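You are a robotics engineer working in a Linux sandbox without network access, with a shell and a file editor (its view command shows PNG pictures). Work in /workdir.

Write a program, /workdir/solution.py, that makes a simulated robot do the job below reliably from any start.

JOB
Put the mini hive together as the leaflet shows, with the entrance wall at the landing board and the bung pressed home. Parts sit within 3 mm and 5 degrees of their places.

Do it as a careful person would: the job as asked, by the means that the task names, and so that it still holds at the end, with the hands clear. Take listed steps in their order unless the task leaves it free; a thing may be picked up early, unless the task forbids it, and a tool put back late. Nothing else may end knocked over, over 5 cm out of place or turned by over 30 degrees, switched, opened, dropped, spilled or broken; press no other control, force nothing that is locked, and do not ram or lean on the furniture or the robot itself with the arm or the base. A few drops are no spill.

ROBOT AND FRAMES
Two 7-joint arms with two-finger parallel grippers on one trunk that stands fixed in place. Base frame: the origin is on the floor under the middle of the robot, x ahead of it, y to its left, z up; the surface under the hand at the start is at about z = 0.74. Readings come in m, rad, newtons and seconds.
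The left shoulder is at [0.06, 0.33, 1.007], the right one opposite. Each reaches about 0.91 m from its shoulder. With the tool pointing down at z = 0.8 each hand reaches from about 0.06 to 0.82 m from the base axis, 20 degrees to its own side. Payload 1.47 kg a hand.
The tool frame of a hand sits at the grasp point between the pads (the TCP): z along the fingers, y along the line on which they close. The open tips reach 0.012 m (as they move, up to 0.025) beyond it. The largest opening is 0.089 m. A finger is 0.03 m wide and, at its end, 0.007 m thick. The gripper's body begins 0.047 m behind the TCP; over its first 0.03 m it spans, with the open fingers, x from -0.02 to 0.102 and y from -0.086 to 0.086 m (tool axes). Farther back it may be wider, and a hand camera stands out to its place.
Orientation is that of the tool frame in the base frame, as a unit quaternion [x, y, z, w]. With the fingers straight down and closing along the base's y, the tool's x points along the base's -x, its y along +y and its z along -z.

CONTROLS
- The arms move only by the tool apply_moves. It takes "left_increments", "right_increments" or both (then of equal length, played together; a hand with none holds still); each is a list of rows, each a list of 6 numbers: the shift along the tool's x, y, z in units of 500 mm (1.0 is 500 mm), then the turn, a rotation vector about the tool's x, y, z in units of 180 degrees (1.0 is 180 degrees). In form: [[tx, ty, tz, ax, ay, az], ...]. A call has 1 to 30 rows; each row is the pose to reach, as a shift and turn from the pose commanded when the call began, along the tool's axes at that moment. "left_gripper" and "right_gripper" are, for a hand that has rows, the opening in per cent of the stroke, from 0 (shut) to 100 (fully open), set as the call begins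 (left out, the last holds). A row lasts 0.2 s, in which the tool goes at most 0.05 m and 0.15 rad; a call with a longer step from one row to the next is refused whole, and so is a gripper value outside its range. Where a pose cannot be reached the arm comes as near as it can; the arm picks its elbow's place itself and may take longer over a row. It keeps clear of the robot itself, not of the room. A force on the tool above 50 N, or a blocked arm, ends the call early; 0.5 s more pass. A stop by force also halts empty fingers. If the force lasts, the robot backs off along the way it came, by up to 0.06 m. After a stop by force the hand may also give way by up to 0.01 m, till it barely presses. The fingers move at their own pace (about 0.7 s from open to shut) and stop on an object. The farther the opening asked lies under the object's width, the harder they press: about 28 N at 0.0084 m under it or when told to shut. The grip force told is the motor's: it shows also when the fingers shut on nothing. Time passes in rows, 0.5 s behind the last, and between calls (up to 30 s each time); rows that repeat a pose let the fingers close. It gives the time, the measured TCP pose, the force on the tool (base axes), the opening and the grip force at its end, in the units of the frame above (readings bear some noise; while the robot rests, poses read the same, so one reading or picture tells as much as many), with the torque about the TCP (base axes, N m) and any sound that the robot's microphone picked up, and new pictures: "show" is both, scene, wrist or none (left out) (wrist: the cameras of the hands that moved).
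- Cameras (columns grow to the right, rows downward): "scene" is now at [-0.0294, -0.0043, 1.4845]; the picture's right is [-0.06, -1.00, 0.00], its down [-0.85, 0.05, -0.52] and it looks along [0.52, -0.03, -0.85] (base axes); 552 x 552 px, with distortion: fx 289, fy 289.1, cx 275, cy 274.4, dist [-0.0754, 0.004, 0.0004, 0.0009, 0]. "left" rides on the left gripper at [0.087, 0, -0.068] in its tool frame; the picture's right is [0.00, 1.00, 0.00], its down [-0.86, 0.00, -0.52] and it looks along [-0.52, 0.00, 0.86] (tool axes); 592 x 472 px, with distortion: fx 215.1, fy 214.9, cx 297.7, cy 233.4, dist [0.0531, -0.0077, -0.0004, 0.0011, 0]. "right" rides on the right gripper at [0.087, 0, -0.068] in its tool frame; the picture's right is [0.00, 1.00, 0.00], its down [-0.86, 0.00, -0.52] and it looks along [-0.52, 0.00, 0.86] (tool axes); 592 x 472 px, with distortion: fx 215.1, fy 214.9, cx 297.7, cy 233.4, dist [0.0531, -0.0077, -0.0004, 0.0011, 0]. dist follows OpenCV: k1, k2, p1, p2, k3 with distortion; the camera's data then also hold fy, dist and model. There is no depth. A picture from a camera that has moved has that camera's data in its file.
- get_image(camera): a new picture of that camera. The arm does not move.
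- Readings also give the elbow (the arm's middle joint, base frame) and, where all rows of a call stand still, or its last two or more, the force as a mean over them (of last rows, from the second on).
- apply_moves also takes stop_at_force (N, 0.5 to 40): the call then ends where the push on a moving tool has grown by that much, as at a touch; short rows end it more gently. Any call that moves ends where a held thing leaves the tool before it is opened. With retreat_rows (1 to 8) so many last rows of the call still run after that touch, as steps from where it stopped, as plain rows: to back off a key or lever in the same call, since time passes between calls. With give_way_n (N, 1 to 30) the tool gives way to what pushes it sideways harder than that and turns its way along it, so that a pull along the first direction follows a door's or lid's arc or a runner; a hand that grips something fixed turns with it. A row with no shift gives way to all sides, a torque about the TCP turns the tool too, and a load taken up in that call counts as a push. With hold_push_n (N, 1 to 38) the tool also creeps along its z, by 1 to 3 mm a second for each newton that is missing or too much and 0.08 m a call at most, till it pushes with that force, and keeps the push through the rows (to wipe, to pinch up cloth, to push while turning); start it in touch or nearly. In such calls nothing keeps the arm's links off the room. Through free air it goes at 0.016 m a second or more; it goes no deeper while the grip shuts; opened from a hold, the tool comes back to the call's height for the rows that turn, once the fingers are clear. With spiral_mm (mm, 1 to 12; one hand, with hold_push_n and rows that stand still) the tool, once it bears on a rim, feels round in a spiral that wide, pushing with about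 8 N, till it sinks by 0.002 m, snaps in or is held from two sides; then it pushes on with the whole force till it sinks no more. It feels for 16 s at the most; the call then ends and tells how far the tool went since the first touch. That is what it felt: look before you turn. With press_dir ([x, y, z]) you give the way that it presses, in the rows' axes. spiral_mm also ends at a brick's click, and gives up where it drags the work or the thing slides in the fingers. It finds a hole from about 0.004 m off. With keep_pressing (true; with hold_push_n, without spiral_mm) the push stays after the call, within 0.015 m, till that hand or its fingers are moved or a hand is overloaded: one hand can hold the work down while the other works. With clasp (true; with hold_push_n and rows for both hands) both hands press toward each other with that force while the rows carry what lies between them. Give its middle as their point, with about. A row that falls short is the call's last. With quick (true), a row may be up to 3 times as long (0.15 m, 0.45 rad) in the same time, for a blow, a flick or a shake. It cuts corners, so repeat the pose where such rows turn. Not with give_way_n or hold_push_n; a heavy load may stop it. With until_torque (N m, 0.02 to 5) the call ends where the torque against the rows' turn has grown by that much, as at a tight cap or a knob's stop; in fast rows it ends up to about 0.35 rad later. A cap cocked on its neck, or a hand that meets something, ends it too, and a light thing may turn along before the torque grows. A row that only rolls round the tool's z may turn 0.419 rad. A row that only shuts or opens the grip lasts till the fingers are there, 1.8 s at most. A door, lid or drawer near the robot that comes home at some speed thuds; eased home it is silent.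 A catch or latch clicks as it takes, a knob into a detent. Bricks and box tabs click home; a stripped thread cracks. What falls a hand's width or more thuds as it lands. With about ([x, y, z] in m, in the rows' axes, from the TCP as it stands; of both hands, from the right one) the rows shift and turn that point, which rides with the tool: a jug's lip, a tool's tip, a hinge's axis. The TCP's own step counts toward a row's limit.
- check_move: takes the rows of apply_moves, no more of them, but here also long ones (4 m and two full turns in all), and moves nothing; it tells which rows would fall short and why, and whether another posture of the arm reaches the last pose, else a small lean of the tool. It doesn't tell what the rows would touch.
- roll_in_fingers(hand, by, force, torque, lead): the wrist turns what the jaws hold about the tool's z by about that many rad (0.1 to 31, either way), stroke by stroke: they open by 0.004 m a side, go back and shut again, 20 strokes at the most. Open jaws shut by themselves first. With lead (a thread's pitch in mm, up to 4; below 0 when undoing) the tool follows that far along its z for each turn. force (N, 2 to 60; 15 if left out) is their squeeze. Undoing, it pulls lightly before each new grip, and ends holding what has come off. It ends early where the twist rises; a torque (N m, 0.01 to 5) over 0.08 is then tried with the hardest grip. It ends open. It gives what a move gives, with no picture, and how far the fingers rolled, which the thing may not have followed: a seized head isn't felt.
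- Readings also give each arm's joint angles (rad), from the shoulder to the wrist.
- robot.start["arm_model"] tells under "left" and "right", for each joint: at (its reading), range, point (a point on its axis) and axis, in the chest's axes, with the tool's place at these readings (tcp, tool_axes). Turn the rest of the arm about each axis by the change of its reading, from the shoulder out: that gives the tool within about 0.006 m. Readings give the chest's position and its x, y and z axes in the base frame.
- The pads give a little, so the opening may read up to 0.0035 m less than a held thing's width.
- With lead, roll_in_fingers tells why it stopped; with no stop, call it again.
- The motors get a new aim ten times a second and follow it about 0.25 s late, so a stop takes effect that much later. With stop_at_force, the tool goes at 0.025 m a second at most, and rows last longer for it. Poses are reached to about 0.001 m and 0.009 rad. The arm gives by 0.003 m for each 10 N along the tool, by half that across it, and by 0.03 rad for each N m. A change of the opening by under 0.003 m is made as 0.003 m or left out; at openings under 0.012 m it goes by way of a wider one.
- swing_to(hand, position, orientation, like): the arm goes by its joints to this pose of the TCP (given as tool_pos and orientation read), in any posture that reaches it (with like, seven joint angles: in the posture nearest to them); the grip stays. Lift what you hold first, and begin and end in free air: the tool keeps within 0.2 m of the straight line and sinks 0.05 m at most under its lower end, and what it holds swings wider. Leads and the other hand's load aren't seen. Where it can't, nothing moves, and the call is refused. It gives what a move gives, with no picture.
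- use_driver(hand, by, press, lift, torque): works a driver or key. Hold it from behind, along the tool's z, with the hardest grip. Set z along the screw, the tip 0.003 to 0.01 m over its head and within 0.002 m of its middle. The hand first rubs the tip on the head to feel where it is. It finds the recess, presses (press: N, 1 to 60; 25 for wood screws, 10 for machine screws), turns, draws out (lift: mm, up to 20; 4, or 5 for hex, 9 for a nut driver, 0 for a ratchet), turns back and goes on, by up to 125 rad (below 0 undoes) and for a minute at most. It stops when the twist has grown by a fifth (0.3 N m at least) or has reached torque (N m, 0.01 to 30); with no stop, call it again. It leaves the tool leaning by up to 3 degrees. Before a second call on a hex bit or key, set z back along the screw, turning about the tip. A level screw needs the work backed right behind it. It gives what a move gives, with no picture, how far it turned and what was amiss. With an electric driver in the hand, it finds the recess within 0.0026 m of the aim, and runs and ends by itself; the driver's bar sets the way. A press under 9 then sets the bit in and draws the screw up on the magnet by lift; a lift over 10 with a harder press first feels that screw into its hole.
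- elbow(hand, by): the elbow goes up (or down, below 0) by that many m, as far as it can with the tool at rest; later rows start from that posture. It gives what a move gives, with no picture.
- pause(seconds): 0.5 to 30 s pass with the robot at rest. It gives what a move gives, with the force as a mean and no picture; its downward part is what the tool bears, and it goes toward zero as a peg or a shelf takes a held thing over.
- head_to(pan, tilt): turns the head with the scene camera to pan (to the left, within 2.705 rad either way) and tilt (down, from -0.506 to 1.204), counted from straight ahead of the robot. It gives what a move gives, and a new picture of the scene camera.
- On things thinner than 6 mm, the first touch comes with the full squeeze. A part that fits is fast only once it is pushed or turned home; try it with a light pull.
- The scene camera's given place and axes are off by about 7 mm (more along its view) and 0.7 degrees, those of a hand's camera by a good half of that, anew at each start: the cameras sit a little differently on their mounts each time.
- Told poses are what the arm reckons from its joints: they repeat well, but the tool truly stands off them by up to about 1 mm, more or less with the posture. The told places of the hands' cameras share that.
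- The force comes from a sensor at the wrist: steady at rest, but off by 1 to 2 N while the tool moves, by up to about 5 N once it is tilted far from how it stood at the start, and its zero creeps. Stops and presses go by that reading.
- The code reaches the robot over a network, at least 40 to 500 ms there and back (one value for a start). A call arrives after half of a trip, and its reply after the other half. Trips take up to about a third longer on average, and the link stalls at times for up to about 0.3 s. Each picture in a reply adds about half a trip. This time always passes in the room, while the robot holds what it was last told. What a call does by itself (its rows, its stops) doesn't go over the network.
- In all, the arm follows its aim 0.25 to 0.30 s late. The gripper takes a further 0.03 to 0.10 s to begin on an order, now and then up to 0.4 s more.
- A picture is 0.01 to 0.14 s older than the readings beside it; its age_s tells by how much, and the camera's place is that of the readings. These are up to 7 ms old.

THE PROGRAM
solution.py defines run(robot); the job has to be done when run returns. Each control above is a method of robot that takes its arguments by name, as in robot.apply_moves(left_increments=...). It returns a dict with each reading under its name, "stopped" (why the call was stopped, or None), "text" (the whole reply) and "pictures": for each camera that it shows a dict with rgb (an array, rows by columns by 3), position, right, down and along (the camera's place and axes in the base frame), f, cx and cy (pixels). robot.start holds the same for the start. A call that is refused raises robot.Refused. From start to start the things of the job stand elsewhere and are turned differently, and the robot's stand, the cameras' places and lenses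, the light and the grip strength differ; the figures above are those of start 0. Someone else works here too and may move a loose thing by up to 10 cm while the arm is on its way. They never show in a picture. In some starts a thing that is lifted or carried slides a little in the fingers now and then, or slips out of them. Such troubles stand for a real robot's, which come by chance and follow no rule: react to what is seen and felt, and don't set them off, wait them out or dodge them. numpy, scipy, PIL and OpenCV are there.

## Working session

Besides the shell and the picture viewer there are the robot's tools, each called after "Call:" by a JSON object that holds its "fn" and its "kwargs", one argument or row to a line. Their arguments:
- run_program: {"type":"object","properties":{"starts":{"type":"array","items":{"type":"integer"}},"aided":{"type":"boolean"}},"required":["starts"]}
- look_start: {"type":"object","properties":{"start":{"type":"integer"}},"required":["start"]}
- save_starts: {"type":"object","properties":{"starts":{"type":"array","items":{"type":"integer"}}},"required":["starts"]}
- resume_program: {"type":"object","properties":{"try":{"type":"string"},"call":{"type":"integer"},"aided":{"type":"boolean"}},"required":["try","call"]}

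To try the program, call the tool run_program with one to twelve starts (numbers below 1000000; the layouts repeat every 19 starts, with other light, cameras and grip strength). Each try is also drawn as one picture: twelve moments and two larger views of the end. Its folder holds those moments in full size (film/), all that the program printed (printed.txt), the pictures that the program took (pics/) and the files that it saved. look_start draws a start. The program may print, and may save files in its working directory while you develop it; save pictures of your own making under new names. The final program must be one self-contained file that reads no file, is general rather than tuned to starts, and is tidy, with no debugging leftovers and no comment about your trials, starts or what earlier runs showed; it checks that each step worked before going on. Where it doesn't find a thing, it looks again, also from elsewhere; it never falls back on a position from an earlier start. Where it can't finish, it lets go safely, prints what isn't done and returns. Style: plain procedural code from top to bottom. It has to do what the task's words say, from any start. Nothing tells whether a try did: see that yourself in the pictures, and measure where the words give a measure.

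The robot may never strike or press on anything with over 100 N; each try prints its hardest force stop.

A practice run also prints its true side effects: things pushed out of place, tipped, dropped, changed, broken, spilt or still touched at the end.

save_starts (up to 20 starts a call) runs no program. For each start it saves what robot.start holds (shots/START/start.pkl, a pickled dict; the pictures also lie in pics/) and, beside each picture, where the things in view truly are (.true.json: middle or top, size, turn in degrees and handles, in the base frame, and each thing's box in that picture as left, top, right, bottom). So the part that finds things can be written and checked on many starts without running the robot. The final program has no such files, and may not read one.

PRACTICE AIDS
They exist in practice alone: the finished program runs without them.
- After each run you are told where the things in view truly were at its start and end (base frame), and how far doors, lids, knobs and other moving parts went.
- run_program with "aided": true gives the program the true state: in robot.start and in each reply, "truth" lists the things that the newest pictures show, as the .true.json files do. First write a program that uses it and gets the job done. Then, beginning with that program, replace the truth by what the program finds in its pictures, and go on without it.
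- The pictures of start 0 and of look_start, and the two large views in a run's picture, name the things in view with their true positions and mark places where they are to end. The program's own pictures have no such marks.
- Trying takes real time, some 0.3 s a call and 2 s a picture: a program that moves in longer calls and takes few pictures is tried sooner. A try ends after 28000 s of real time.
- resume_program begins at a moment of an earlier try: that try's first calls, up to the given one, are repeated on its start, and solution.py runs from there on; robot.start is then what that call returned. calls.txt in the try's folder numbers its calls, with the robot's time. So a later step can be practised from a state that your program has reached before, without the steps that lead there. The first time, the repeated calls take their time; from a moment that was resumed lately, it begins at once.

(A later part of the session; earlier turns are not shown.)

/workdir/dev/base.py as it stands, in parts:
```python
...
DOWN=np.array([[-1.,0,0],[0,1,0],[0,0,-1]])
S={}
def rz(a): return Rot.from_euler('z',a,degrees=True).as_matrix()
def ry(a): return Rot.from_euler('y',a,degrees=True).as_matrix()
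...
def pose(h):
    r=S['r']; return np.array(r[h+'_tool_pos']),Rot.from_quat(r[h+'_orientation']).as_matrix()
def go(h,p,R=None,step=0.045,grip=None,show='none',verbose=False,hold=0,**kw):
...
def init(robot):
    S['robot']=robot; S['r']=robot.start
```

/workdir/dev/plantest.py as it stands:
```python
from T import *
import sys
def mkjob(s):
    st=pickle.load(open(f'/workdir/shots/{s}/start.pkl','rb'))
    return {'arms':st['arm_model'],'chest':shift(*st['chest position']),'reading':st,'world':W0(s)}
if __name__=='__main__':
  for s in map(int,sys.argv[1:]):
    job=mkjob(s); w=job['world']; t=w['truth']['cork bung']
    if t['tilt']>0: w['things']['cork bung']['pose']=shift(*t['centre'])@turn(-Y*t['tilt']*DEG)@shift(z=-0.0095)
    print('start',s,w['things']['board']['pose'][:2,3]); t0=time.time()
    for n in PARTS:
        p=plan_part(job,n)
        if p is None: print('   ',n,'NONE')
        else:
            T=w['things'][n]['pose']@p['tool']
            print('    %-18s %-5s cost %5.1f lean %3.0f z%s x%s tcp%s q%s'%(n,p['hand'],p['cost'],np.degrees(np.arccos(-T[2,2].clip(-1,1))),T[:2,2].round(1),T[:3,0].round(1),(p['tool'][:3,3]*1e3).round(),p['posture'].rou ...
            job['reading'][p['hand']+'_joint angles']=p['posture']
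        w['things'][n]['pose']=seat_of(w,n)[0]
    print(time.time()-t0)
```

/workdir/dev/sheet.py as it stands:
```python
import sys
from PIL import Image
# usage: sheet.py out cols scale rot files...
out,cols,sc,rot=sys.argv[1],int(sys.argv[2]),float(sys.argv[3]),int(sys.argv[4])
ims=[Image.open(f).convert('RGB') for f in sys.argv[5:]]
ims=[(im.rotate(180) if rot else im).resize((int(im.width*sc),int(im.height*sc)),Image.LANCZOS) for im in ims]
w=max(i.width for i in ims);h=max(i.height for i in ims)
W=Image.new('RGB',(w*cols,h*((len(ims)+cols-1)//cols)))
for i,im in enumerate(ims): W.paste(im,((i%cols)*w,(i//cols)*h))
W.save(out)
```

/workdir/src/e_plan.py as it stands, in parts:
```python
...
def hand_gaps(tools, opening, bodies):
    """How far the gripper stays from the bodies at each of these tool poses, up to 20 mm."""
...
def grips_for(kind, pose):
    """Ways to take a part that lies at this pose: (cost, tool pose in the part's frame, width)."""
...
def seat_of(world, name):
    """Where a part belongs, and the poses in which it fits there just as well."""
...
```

```bash
cd /workdir/dev; python3 sheet.py /tmp/a.png 3 1 1 ../runs/004_start0/pics/{004,006,009,011,014,017,019,023,028}_left.png; python3 - <<'E'
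from T import *
from plantest import *
job=mkjob(2); w=job['world']
for n in list(PARTS)[:4]: w['things'][n]['pose']=seat_of(w,n)[0]
for name in list(PARTS)[4:]:
    lies=w['things'][name]['pose']; grips=grips_for(PARTS[name][0],lies); tools=np.array([g[1] for g in grips]); width=grips[0][2]
    own=w['things'][name]['shape']['solids']
    print(name,len(grips),'own',(hand_gaps(tools,width+0.008,[(own,np.eye(4))])[:8]*1e3))
    for o,t in w['things'].items():
        if o==name: continue
        b=[(t['shape']['solids'],t['pose'])]
        g1=hand_gaps(lies@tools,min(width+0.014,0.086),b)[:8]*1e3; g2=hand_gaps(seat_of(w,name)[0]@tools,width+0.006,b)[:8]*1e3
        if g1.min()<8: print('   pick',o,g1)
        if g2.min()<8: print('   seat',o,g2)
    w['things'][name]['pose']=seat_of(w,name)[0]
E
```

```text
entrance gate 10 own [4. 4. 4. 4. 4. 4. 4. 4.]
   seat hive floor [5.37 5.37 5.19 5.19 3.83 3.83 3.28 3.28]
   seat entrance wall [5.25 5.25 5.47 5.47 5.67 5.67 5.85 5.85]
first wax frame 74 own [4. 4. 4. 4. 2. 4. 4. 2.]
   seat second short wall [-1.5 -1.5 -1.5 -1.5 -1.5 -1.5 -1.5 -1.5]
second wax frame 74 own [4. 4. 4. 4. 2. 4. 4. 2.]
   seat first wax frame [-0.5 -0.5 -0.5 -0.5 -0.5 -0.5 -0.5 -0.5]
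third wax frame 74 own [4. 4. 4. 4. 2. 4. 4. 2.]
   seat second wax frame [-0.5 -0.5 -0.5 -0.5 -0.5 -0.5 -0.5 -0.5]
fourth wax frame 74 own [4. 4. 4. 4. 2. 4. 4. 2.]
   seat third wax frame [-0.5 -0.5 -0.5 -0.5 -0.5 -0.5 -0.5 -0.5]
frame feeder 74 own [1.08 1.08 1.08 1.08 1.08 1.08 1.08 1.08]
   seat first short wall [-1.5 -1.5 -1.5 -1.5 -1.5 -1.5 -1.5 -1.5]
   seat fourth wax frame [-0.5  -0.5   0.27  0.27  0.27  0.27  0.27  0.27]
crown board 52 own [1.51 1.51 1.51 1.51 1.51 1.51 1.51 1.51]
   pick hive roof [20.   20.   20.   20.   20.   20.   -3.24 20.  ]
cork bung 24 own [4.49 4.49 4.49 4.49 4.49 4.49 4.49 4.49]
   seat crown board [2.59 4.59 2.59 4.59 2.59 4.59 2.59 4.59]
hive roof 26 own [2.88 2.88 2.88 2.88 2.88 2.88 2.87 2.87]
```

View /tmp/a.png

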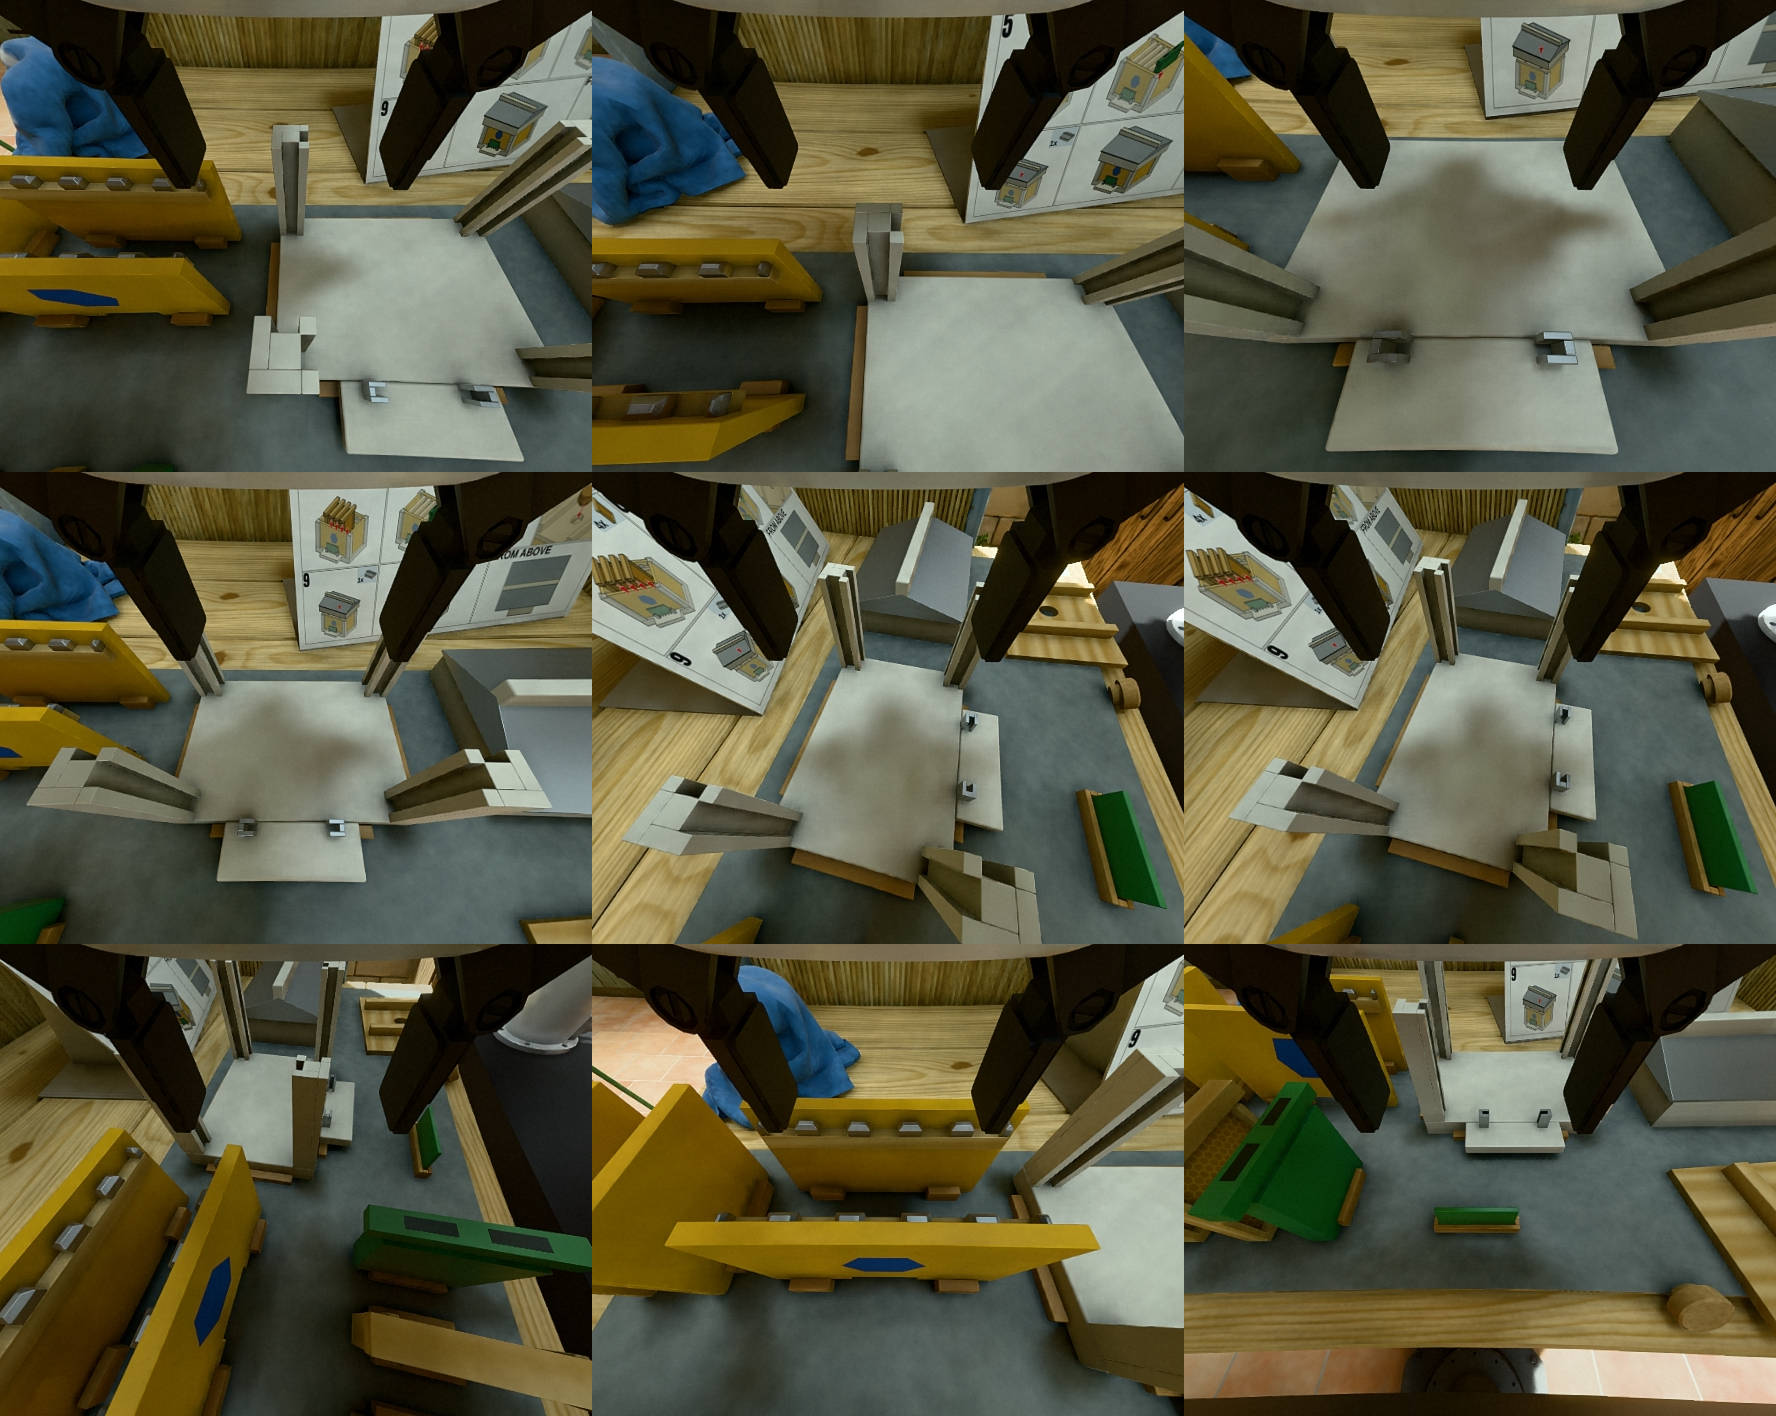

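```bash
cd /workdir; cat > dev/ex5.py <<'E'
def run(robot):
    init(robot)
    h='left'
    go('right',[0.25,-0.42,1.1],DOWN)
    R=rz(90)@DOWN
    go(h,[0.42,0.0,1.05],R); go(h,[0.42,0.0,1.0],R); S['r']=robot.pause(seconds=0.5)
    def step(row,hold=1,**kw):
        S['r']=robot.apply_moves(left_increments=[row]*hold,**kw); return pose(h)
    p0,R0=pose(h)
    for ax,sz in ((5,0.15),(4,0.1),(3,0.1),(0,0.2),(1,0.2)):
        out=[];tot=0
        for d in [1]*8+[-1]*12+[1]*4:
            row=[0]*6; row[ax]=d*sz/(180 if ax>2 else 500); tot+=d*sz
            p,Rn=step(row)
            e=np.r_[R0.T@(p-p0)*1e3,np.degrees(Rot.from_matrix(R0.T@Rn).as_rotvec())]
            out.append('%.2f:%.2f'%(tot,e[ax]))
        print('axis',ax,' '.join(out), np.round(e,2))
    go(h,[0.33,-0.09,0.9],DOWN,grip=0); go(h,[0.33,-0.09,0.79],DOWN)
    r=robot.apply_moves(left_increments=[[0,0,k*0.001/0.5,0,0,0] for k in range(1,26)],stop_at_force=3)
    print(r['stopped']); print(r['text'][:700])
    r=robot.pause(seconds=0.5); print(r['left_tool_pos'],r['left_wrist_force'])
    for dz in (0,-1,-1,-1,-5):
        r=robot.apply_moves(left_increments=[[0,0,dz*0.002,0,0,0]]); print(dz,r['left_tool_pos'],r['left_wrist_force'],r['t'])
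    r=robot.apply_moves(left_increments=[[0,0,k*0.004/0.5,0,0,0] for k in range(1,6)]+[[0,0,0.018/0.5,0,0,0]],stop_at_force=3,retreat_rows=1)
    print(r['stopped']); print(r['text'][:700])
    for dz in (0,-1,-1,-1,-5):
        r=robot.apply_moves(left_increments=[[0,0,dz*0.002,0,0,0]]); print(dz,r['left_tool_pos'],r['left_wrist_force'],r['t'])
E
cat dev/base.py dev/ex5.py > solution.py
```

```text
(no output)
```

Call:
{"fn": "run_program", "kwargs": {
  "starts": [2]
}}

```text
start 2: the program ran to its end; ended at 121 s after 139 calls; force stops 0; side effects: none; picture: runs/007_start2/film.png
truly, at the start (base frame, m): entrance wall middle [0.524, 0.185, 0.802], turned -90.0 degrees; short wall middle [0.56, 0.363, 0.802], turned -90.0 degrees; plain long wall middle [0.596, 0.185, 0.802], turned 90.0 degrees; short wall middle [0.56, 0.311, 0.802], turned -90.0 degrees; wax frame middle [0.375, 0.355, 0.797], turned -90.0 degrees; wax frame middle [0.375, 0.299, 0.797], turned -90.0 degrees; wax frame middle [0.375, 0.243, 0.797], turned -90.0 degrees; wax frame middle [0.375, 0.187, 0.797], turned -90.0 degrees; frame feeder middle [0.375, 0.131, 0.797], turned -90.0 degrees; entrance gate middle [0.345, -0.01, 0.77], turned -90.0 degrees; crown board middle [0.373, -0.34, 0.761], turned -90.0 degrees; hive roof middle [0.56, -0.34, 0.791], turned -90.0 degrees; cork bung middle [0.307, -0.168, 0.759], turned -53.0 degrees; hive floor middle [0.521, -0.05, 0.813], turned -90.0 degrees; mini hive work board middle [0.47, -0.05, 0.753], turned -90.0 degrees
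truly, at the end (base frame, m): entrance wall middle [0.524, 0.185, 0.802], turned -90.0 degrees; short wall middle [0.56, 0.363, 0.802], turned -90.0 degrees; plain long wall middle [0.596, 0.185, 0.802], turned 90.0 degrees; short wall middle [0.56, 0.311, 0.802], turned -90.0 degrees; wax frame middle [0.375, 0.355, 0.797], turned -90.0 degrees; wax frame middle [0.375, 0.299, 0.797], turned -90.0 degrees; wax frame middle [0.375, 0.243, 0.797], turned -90.0 degrees; wax frame middle [0.375, 0.187, 0.797], turned -90.0 degrees; frame feeder middle [0.375, 0.131, 0.797], turned -90.0 degrees; entrance gate middle [0.345, -0.01, 0.77], turned -90.0 degrees; crown board middle [0.373, -0.34, 0.761], turned -90.0 degrees; hive roof middle [0.56, -0.34, 0.791], turned -90.0 degrees; cork bung middle [0.307, -0.168, 0.759], turned -53.0 degrees; mini hive work board middle [0.47, -0.05, 0.753], turned -90.0 degrees; hive floor middle [0.521, -0.05, 0.813], turned -90.0 degrees
1.20 -0.40:0.10 -0.20:0.00 -0.00:0.00 [ 0.    0.2  -0.1  -0.08  0.08 -0.  ]
axis 1 0.20:0.20 0.40:0.20 0.60:0.20 0.80:0.20 1.00:1.30 1.20:1.10 1.40:1.20 1.60:1.10 1.40:1.20 1.20:1.20 1.00:1.10 0.80:1.10 0.60:-0.10 0.40:0.10 0.20:-0.00 0.00:-0.00 -0.20:-0.00 -0.40:-1.00 -0.60:-0.90 -0.80:-0.90 -0.60:-0.90 -0.40:-0.90 -0.20:-0.90 -0.00:0.20 [ 0.1   0.2  -0.2  -0.08  0.08 -0.  ]
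stopped in row 18 (left hand): the force on the tool changed by as much as was asked; the commanded pose now lies on the row's line, as far along as the tool got
t: 110.2
left_tool_pos: [0.3293, -0.0898, 0.7754]
left_orientation: [0.0, 1.0, 0.002, 0.0]
left_wrist_force: [0.1, 0.0, 0.4]
left_moment: [0.02, 0.03, 0.0]
left_gripper_width: 0.0
left_grasp_force: 22.9
left_joint angles: [1.431, 0.438, -0.436, 2.119, 0.3, 0.646, -2.351]
left_elbow: [0.1051, 0.1671, 1.252]
right_tool_pos: [0.2494, -0.4199, 1.1014]
right_orientation: [-0.001, 1.0, 0.001, 0.0]
right_wrist_force: [0.6, -0.1, -0.1]
right_moment: [0.01, 0.09, 0.01]
right_gripper_width: 0.0889
right_grasp_force: 0.0
right_joint angles: [0.665, -1.147, -0.468, 2.307, -0.447, 1.902, -2.838]
right_elbow: [-0.1199, -0.501, 1.1701]
left joints allow a turn about the tool's z of: [1.571, -5.934]
chest p
[0.3293, -0.0899, 0.7754] [0.1, -0.1, 0.2]
0 [0.3293, -0.0899, 0.7754] [0.1, -0.1, 0.2] 112.0
-1 [0.3294, -0.0897, 0.7765] [0.2, -0.1, 0.2] 112.8
-1 [0.3293, -0.0899, 0.7776] [0.2, -0.2, 0.3] 113.5
-1 [0.3293, -0.0897, 0.7788] [0.2, -0.3, 0.4] 114.3
-5 [0.3291, -0.0894, 0.7831] [0.1, -0.1, 0.0] 115.1
None
t: 117.1
left_tool_pos: [0.3295, -0.09, 0.7775]
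left_orientation: [0.0, 1.0, 0.002, 0.0]
left_wrist_force: [0.3, -0.1, 0.5]
left_moment: [0.0, 0.04, 0.0]
left_gripper_width: 0.0
left_grasp_force: 22.6
left_joint angles: [1.424, 0.433, -0.429, 2.117, 0.29, 0.649, -2.346]
left_elbow: [0.106, 0.1689, 1.2529]
right_tool_pos: [0.2494, -0.4199, 1.1014]
right_orientation: [-0.001, 1.0, 0.001, 0.0]
right_wrist_force: [0.4, 0.0, 0.1]
right_moment: [-0.01, 0.07, 0.01]
right_gripper_width: 0.0889
right_grasp_force: 0.0
right_joint angles: [0.665, -1.147, -0.468, 2.307, -0.447, 1.902, -2.838]
right_elbow: [-0.1199, -0.501, 1.1701]
left joints allow a turn about the tool's z of: [1.571, -5.934]
a touch i
0 [0.3295, -0.09, 0.7774] [0.2, 0.0, 0.5] 117.9
-1 [0.3296, -0.0899, 0.7785] [0.0, 0.2, 0.5] 118.7
-1 [0.3297, -0.09, 0.7796] [0.4, 0.0, 0.1] 119.5
-1 [0.3296, -0.0899, 0.7805] [0.5, 0.2, 0.0] 120.2
-5 [0.3292, -0.0896, 0.7852] [0.2, 0.0, 0.3] 121.0
```

```bash
cd /workdir; head -6 runs/007_start2/printed.txt | cut -c1-420; grep -n -A3 "a touch i" runs/007_start2/printed.txt | head
```

```text
axis 5 0.15:0.00 0.30:0.00 0.45:0.41 0.60:0.41 0.75:0.41 0.90:0.41 1.05:1.05 1.20:1.05 1.05:1.05 0.90:1.05 0.75:0.57 0.60:0.49 0.45:0.49 0.30:0.49 0.15:-0.00 -0.00:-0.00 -0.15:-0.00 -0.30:-0.57 -0.45:-0.57 -0.60:-0.57 -0.45:-0.57 -0.30:-0.57 -0.15:-0.57 -0.00:0.00 [0. 0. 0. 0. 0. 0.]
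axis 4 0.10:0.00 0.20:0.57 0.30:0.57 0.40:0.57 0.50:0.57 0.60:0.57 0.70:1.05 0.80:1.05 0.70:1.05 0.60:1.05 0.50:1.05 0.40:0.57 0.30:0.57 0.20:0.57 0.10:0.57 0.00:0.57 -0.10:0.08 -0.20:0.08 -0.30:0.08 -0.40:0.08 -0.30:0.08 -0.20:0.08 -0.10:0.08 -0.00:0.08 [ 0.    0.    0.   -0.08  0.08 -0.  ]
axis 3 0.10:-0.08 0.20:-0.08 0.30:-0.08 0.40:-0.08 0.50:0.41 0.60:0.41 0.70:0.41 0.80:0.41 0.70:0.41 0.60:0.41 0.50:0.41 0.40:0.41 0.30:0.41 0.20:0.00 0.10:0.00 0.00:0.00 -0.10:0.00 -0.20:0.00 -0.30:-0.57 -0.40:-0.57 -0.30:-0.57 -0.20:-0.57 -0.10:-0.57 -0.00:-0.08 [ 0.2   0.3  -0.1  -0.08  0.08 -0.  ]
axis 0 0.20:0.10 0.40:0.10 0.60:1.10 0.80:1.00 1.00:1.10 1.20:1.00 1.40:1.00 1.60:2.20 1.40:2.20 1.20:1.10 1.00:1.20 0.80:1.10 0.60:1.20 0.40:1.10 0.20:0.00 0.00:0.10 -0.20:0.00 -0.40:0.10 -0.60:0.00 -0.80:-1.30 -0.60:-1.20 -0.40:0.10 -0.20:0.00 -0.00:0.00 [ 0.    0.2  -0.1  -0.08  0.08 -0.  ]
axis 1 0.20:0.20 0.40:0.20 0.60:0.20 0.80:0.20 1.00:1.30 1.20:1.10 1.40:1.20 1.60:1.10 1.40:1.20 1.20:1.20 1.00:1.10 0.80:1.10 0.60:-0.10 0.40:0.10 0.20:-0.00 0.00:-0.00 -0.20:-0.00 -0.40:-1.00 -0.60:-0.90 -0.80:-0.90 -0.60:-0.90 -0.40:-0.90 -0.20:-0.90 -0.00:0.20 [ 0.1   0.2  -0.2  -0.08  0.08 -0.  ]
stopped in row 18 (left hand): the force on the tool changed by as much as was asked; the commanded pose now lies on the row's line, as far along as the tool got
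51:a touch i
52-0 [0.3295, -0.09, 0.7774] [0.2, 0.0, 0.5] 117.9
53--1 [0.3296, -0.0899, 0.7785] [0.0, 0.2, 0.5] 118.7
54--1 [0.3297, -0.09, 0.7796] [0.4, 0.0, 0.1] 119.5
```

```bash
cd /workdir; sed -n 51p runs/007_start2/printed.txt | cut -c1-300; cat > dev/ex5.py <<'E'
def run(robot):
    init(robot)
    h='left'
    go('right',[0.25,-0.42,1.1],DOWN)
    R=rz(90)@DOWN
    go(h,[0.48,0.0,1.05],R); go(h,[0.48,0.0,0.92],R); S['r']=robot.pause(seconds=0.5)
    def step(rows,**kw):
        S['r']=robot.apply_moves(left_increments=rows,**kw); return pose(h)
    p0,R0=pose(h)
    def err():
        p,Rn=pose(h); return np.r_[R0.T@(p-p0)*1e3,np.degrees(Rot.from_matrix(R0.T@Rn).as_rotvec())]
    for ax,sz,far in ((0,0.2,6),(5,0.1,3),(0,0.2,2.4),(5,0.1,1.2),(1,0.2,3.0),(3,0.1,1.5)):
        out=[];tot=0; u=(180 if ax>2 else 500)
        for d in [1]*8+[-8]:
            row=np.zeros(6); row[ax]=far/u; row2=np.zeros(6); row2[ax]=d*sz/u; tot+=d*sz
            step([list(row)]); step([list(row2-row)])
            out.append('%.2f:%.2f'%(tot,err()[ax]))
        print('axis',ax,far,' '.join(out), np.round(err(),2))
    # diagonal small steps
    for v in ((1,1,0),(1,0.3,0)):
        v=np.array(v)/np.linalg.norm(v); out=[]
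        for d in [1]*8+[-8]:
            step([list(v*d*0.25/500)+[0,0,0]]); out.append(str(np.round(err()[:3],1)))
        print(v.round(2),' '.join(out))
    g=lambda: cv2.cvtColor(robot.get_image(camera='left')['pictures']['left']['rgb'],cv2.COLOR_RGB2GRAY).astype(np.float32)[20:220,150:450]
    a=g(); e0=err(); out=[]
    for k in range(8):
        step([[0,0.25/500,0,0,0,0]]); b=g(); M=np.eye(2,3,dtype=np.float32)
        cv2.findTransformECC(a,b,M,cv2.MOTION_TRANSLATION)
        out.append('%.2f: read %.2f px %.2f'%((k+1)*0.25,(err()-e0)[1],M[0,2]))
    print('; '.join(out))
E
cat dev/base.py dev/ex5.py > solution.py
```

```text
a touch i
```

Call:
{"fn": "run_program", "kwargs": {
  "starts": [2]
}}

```text
start 2: the program ran to its end; ended at 114 s after 147 calls; force stops 0; side effects: none; picture: runs/008_start2/film.png
truly, at the start (base frame, m): entrance wall middle [0.524, 0.185, 0.802], turned -90.0 degrees; short wall middle [0.56, 0.363, 0.802], turned -90.0 degrees; plain long wall middle [0.596, 0.185, 0.802], turned 90.0 degrees; short wall middle [0.56, 0.311, 0.802], turned -90.0 degrees; wax frame middle [0.375, 0.355, 0.797], turned -90.0 degrees; wax frame middle [0.375, 0.299, 0.797], turned -90.0 degrees; wax frame middle [0.375, 0.243, 0.797], turned -90.0 degrees; wax frame middle [0.375, 0.187, 0.797], turned -90.0 degrees; frame feeder middle [0.375, 0.131, 0.797], turned -90.0 degrees; entrance gate middle [0.345, -0.01, 0.77], turned -90.0 degrees; crown board middle [0.373, -0.34, 0.761], turned -90.0 degrees; hive roof middle [0.56, -0.34, 0.791], turned -90.0 degrees; cork bung middle [0.307, -0.168, 0.759], turned -53.0 degrees; hive floor middle [0.521, -0.05, 0.813], turned -90.0 degrees; mini hive work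 board middle [0.47, -0.05, 0.753], turned -90.0 degrees
truly, at the end (base frame, m): entrance wall middle [0.524, 0.185, 0.802], turned -90.0 degrees; short wall middle [0.56, 0.363, 0.802], turned -90.0 degrees; plain long wall middle [0.596, 0.185, 0.802], turned 90.0 degrees; short wall middle [0.56, 0.311, 0.802], turned -90.0 degrees; wax frame middle [0.375, 0.355, 0.797], turned -90.0 degrees; wax frame middle [0.375, 0.299, 0.797], turned -90.0 degrees; wax frame middle [0.375, 0.243, 0.797], turned -90.0 degrees; wax frame middle [0.375, 0.187, 0.797], turned -90.0 degrees; frame feeder middle [0.375, 0.131, 0.797], turned -90.0 degrees; entrance gate middle [0.345, -0.01, 0.77], turned -90.0 degrees; crown board middle [0.373, -0.34, 0.761], turned -90.0 degrees; hive roof middle [0.56, -0.34, 0.791], turned -90.0 degrees; cork bung middle [0.307, -0.168, 0.759], turned -53.0 degrees; hive floor middle [0.521, -0.05, 0.813], turned -90.0 degrees; mini hive work board middle [0.47, -0.05, 0.753], turned -90.0 degrees; mini hive leaflet middle [0.823, -0.272, 0.873], turned -81.0 degrees
axis 0 6 0.20:0.50 0.40:0.20 0.60:0.70 0.80:1.10 1.00:1.50 1.20:0.80 1.40:2.00 1.60:1.80 -0.00:0.30 [ 0.3  -0.4  -0.2  -0.08  0.08  0.49]
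axis 5 3 0.10:0.32 0.20:0.65 0.30:0.49 0.40:0.97 0.50:0.97 0.60:0.97 0.70:0.97 0.80:1.13 -0.00:0.40 [ 0.1 -0.7 -0.2  0.   0.   0.4]
axis 0 2.4 0.20:0.80 0.40:0.60 0.60:0.60 0.80:0.70 1.00:1.10 1.20:1.30 1.40:1.50 1.60:2.10 -0.00:0.40 [ 0.4   0.1  -0.    0.    0.    0.49]
axis 5 1.2 0.10:0.40 0.20:0.32 0.30:0.65 0.40:0.65 0.50:0.89 0.60:1.13 0.70:1.13 0.80:1.46 -0.00:0.49 [ 0.3  -0.1  -0.2  -0.08  0.08  0.49]
axis 1 3.0 0.20:0.30 0.40:0.20 0.60:0.50 0.80:1.10 1.00:1.20 1.20:1.10 1.40:1.40 1.60:1.80 -0.00:-0.30 [ 0.3  -0.3  -0.    0.    0.    0.16]
axis 3 1.5 0.10:-0.08 0.20:0.16 0.30:0.16 0.40:0.41 0.50:0.33 0.60:0.49 0.70:0.49 0.80:0.65 -0.00:-0.08 [ 0.7   0.    0.3  -0.08  0.08  0.32]
[0.71 0.71 0.  ] [ 0.5 -0.2  0.1] [ 0.5 -0.2  0.1] [ 0.5 -0.2  0.2] [1.6 1.1 0.1] [1.5 1.  0.1] [1.5 1.  0.2] [1.5 1.  0.1] [1.6 1.  0.2] [ 0.3 -0.  -0.1]
[0.96 0.29 0.  ] [ 0.4 -0.  -0.1] [ 0.4 -0.  -0.2] [ 0.4  0.1 -0.1] [1.5 0.  0.1] [1.5 0.  0.1] [ 1.4  1.  -0.3] [ 1.4  1.  -0.1] [ 1.4  1.  -0.1] [ 0.3 -0.2 -0. ]
0.25: read -0.00 px -0.05; 0.50: read 1.20 px -1.18; 0.75: read 1.20 px -1.15; 1.00: read 1.10 px -1.15; 1.25: read 1.20 px -1.14; 1.50: read 1.10 px -1.13; 1.75: read 2.20 px -2.24; 2.00: read 2.10 px -2.18
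```

```bash
cd /workdir; grep -h "a touch i" -m1 runs/007_start2/printed.txt; cat > dev/ex5.py <<'E'
def run(robot):
    init(robot)
    h='left'
    go('right',[0.25,-0.42,1.1],DOWN)
    R=rz(45)@ry(-30)@DOWN
    go(h,[0.48,0.0,1.05],R); go(h,[0.48,0.0,0.98],R); S['r']=robot.pause(seconds=0.5)
    def step(rows,**kw):
        S['r']=robot.apply_moves(left_increments=rows,**kw); return pose(h)
    p0,R0=pose(h)
    def err():
        p,Rn=pose(h); return np.r_[R0.T@(p-p0)*1e3,np.degrees(Rot.from_matrix(R0.T@Rn).as_rotvec())]
    f=lambda e: ','.join('%.1f'%x for x in e[:3])+'|'+','.join('%.2f'%x for x in e[3:])
    for ax,sz in ((0,0.4),(5,0.2)):
        out=[]
        for d in [1]*6+[-6]:
            row=[0]*6; row[ax]=d*sz/(180 if ax>2 else 500); step([row]); out.append(f(err()))
        print('axis',ax,'  '.join(out))
    for ax,far in ((0,20),(0,1.5),(0,3.3),(5,7),(5,0.8)):
        out=[]; u=(180 if ax>2 else 500)
        for k in range(10):
            row=np.zeros(6); row[ax]=far/u
            step([list(row),list(row),[0]*6]); out.append('%.2f'%err()[ax])
        print('axis',ax,far,' '.join(out),f(err()))
    out=[]
    for k in range(8):
        step([list(R0.T@[0,0,-0.001*j]/0.5)+[0,0,0] for j in range(1,4)]); out.append(','.join('%.1f'%x for x in (pose(h)[0]-p0)*1e3))
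    print('down',' '.join(out))
E
cat dev/base.py dev/ex5.py > solution.py
```

```text
a touch i
```

Call:
{"fn": "run_program", "kwargs": {
  "starts": [2]
}}

```text
start 2: the program ran to its end; ended at 89 s after 76 calls; force stops 0; side effects: none; picture: runs/009_start2/film.png
truly, at the start (base frame, m): entrance wall middle [0.524, 0.185, 0.802], turned -90.0 degrees; short wall middle [0.56, 0.363, 0.802], turned -90.0 degrees; plain long wall middle [0.596, 0.185, 0.802], turned 90.0 degrees; short wall middle [0.56, 0.311, 0.802], turned -90.0 degrees; wax frame middle [0.375, 0.355, 0.797], turned -90.0 degrees; wax frame middle [0.375, 0.299, 0.797], turned -90.0 degrees; wax frame middle [0.375, 0.243, 0.797], turned -90.0 degrees; wax frame middle [0.375, 0.187, 0.797], turned -90.0 degrees; frame feeder middle [0.375, 0.131, 0.797], turned -90.0 degrees; entrance gate middle [0.345, -0.01, 0.77], turned -90.0 degrees; crown board middle [0.373, -0.34, 0.761], turned -90.0 degrees; hive roof middle [0.56, -0.34, 0.791], turned -90.0 degrees; cork bung middle [0.307, -0.168, 0.759], turned -53.0 degrees; hive floor middle [0.521, -0.05, 0.813], turned -90.0 degrees; mini hive work board middle [0.47, -0.05, 0.753], turned -90.0 degrees
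truly, at the end (base frame, m): entrance wall middle [0.524, 0.185, 0.802], turned -90.0 degrees; short wall middle [0.56, 0.363, 0.802], turned -90.0 degrees; plain long wall middle [0.596, 0.185, 0.802], turned 90.0 degrees; short wall middle [0.56, 0.311, 0.802], turned -90.0 degrees; wax frame middle [0.375, 0.355, 0.797], turned -90.0 degrees; wax frame middle [0.375, 0.299, 0.797], turned -90.0 degrees; wax frame middle [0.375, 0.243, 0.797], turned -90.0 degrees; wax frame middle [0.375, 0.187, 0.797], turned -90.0 degrees; frame feeder middle [0.375, 0.131, 0.797], turned -90.0 degrees; entrance gate middle [0.345, -0.01, 0.77], turned -90.0 degrees; crown board middle [0.373, -0.34, 0.761], turned -90.0 degrees; hive roof middle [0.56, -0.34, 0.791], turned -90.0 degrees; cork bung middle [0.307, -0.168, 0.759], turned -53.0 degrees; hive floor middle [0.521, -0.05, 0.813], turned -90.0 degrees; mini hive work board middle [0.47, -0.05, 0.753], turned -90.0 degrees
axis 0 0.0,0.0,0.0|0.00,0.00,0.00  0.0,0.0,0.0|0.00,0.00,0.00  1.0,0.7,-0.3|0.00,0.00,0.00  2.0,0.1,0.2|0.00,0.00,0.00  1.9,0.0,0.2|0.00,0.00,0.00  1.9,0.0,0.2|0.00,0.00,0.00  -0.3,0.1,0.4|0.00,0.00,0.00
axis 5 -0.3,0.1,0.3|0.21,0.06,0.36  -0.4,0.1,0.3|0.21,0.06,0.36  -0.4,0.1,0.3|0.21,0.06,0.36  -0.2,-0.0,0.2|0.47,-0.02,0.78  -0.3,0.1,0.3|0.47,-0.02,0.78  -0.3,0.1,0.3|0.47,-0.02,0.78  -0.3,0.3,0.3|0.04,0.02,0.14
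axis 0 20 -0.22 0.22 0.05 -0.23 0.06 -0.08 0.17 0.23 -0.01 -0.18 -0.2,0.2,0.1|0.04,0.02,0.14
axis 0 1.5 -0.30 -0.22 -0.17 -0.05 -0.29 -0.21 -0.03 -0.21 -0.33 -0.21 -0.2,0.1,-0.2|0.04,0.02,0.14
axis 0 3.3 -0.03 0.09 -0.35 -0.12 -0.18 -0.00 -0.17 -0.30 -0.22 -0.23 -0.2,0.1,0.0|0.04,0.02,0.14
axis 5 7 0.08 -0.07 0.08 0.13 0.20 -0.11 0.27 0.14 -0.05 -0.12 -0.0,0.1,0.1|0.45,0.07,-0.12
axis 5 0.8 -0.12 -0.09 0.01 0.07 -0.08 -0.05 0.16 0.16 0.16 -0.09 0.2,-0.1,0.0|0.33,-0.22,-0.09
down 0.5,-0.2,-2.2 0.4,-0.1,-5.9 0.1,0.2,-8.4 0.5,0.0,-12.0 0.3,-0.1,-15.2 0.4,0.0,-18.4 0.3,-0.3,-21.5 0.3,-0.1,-23.5
```

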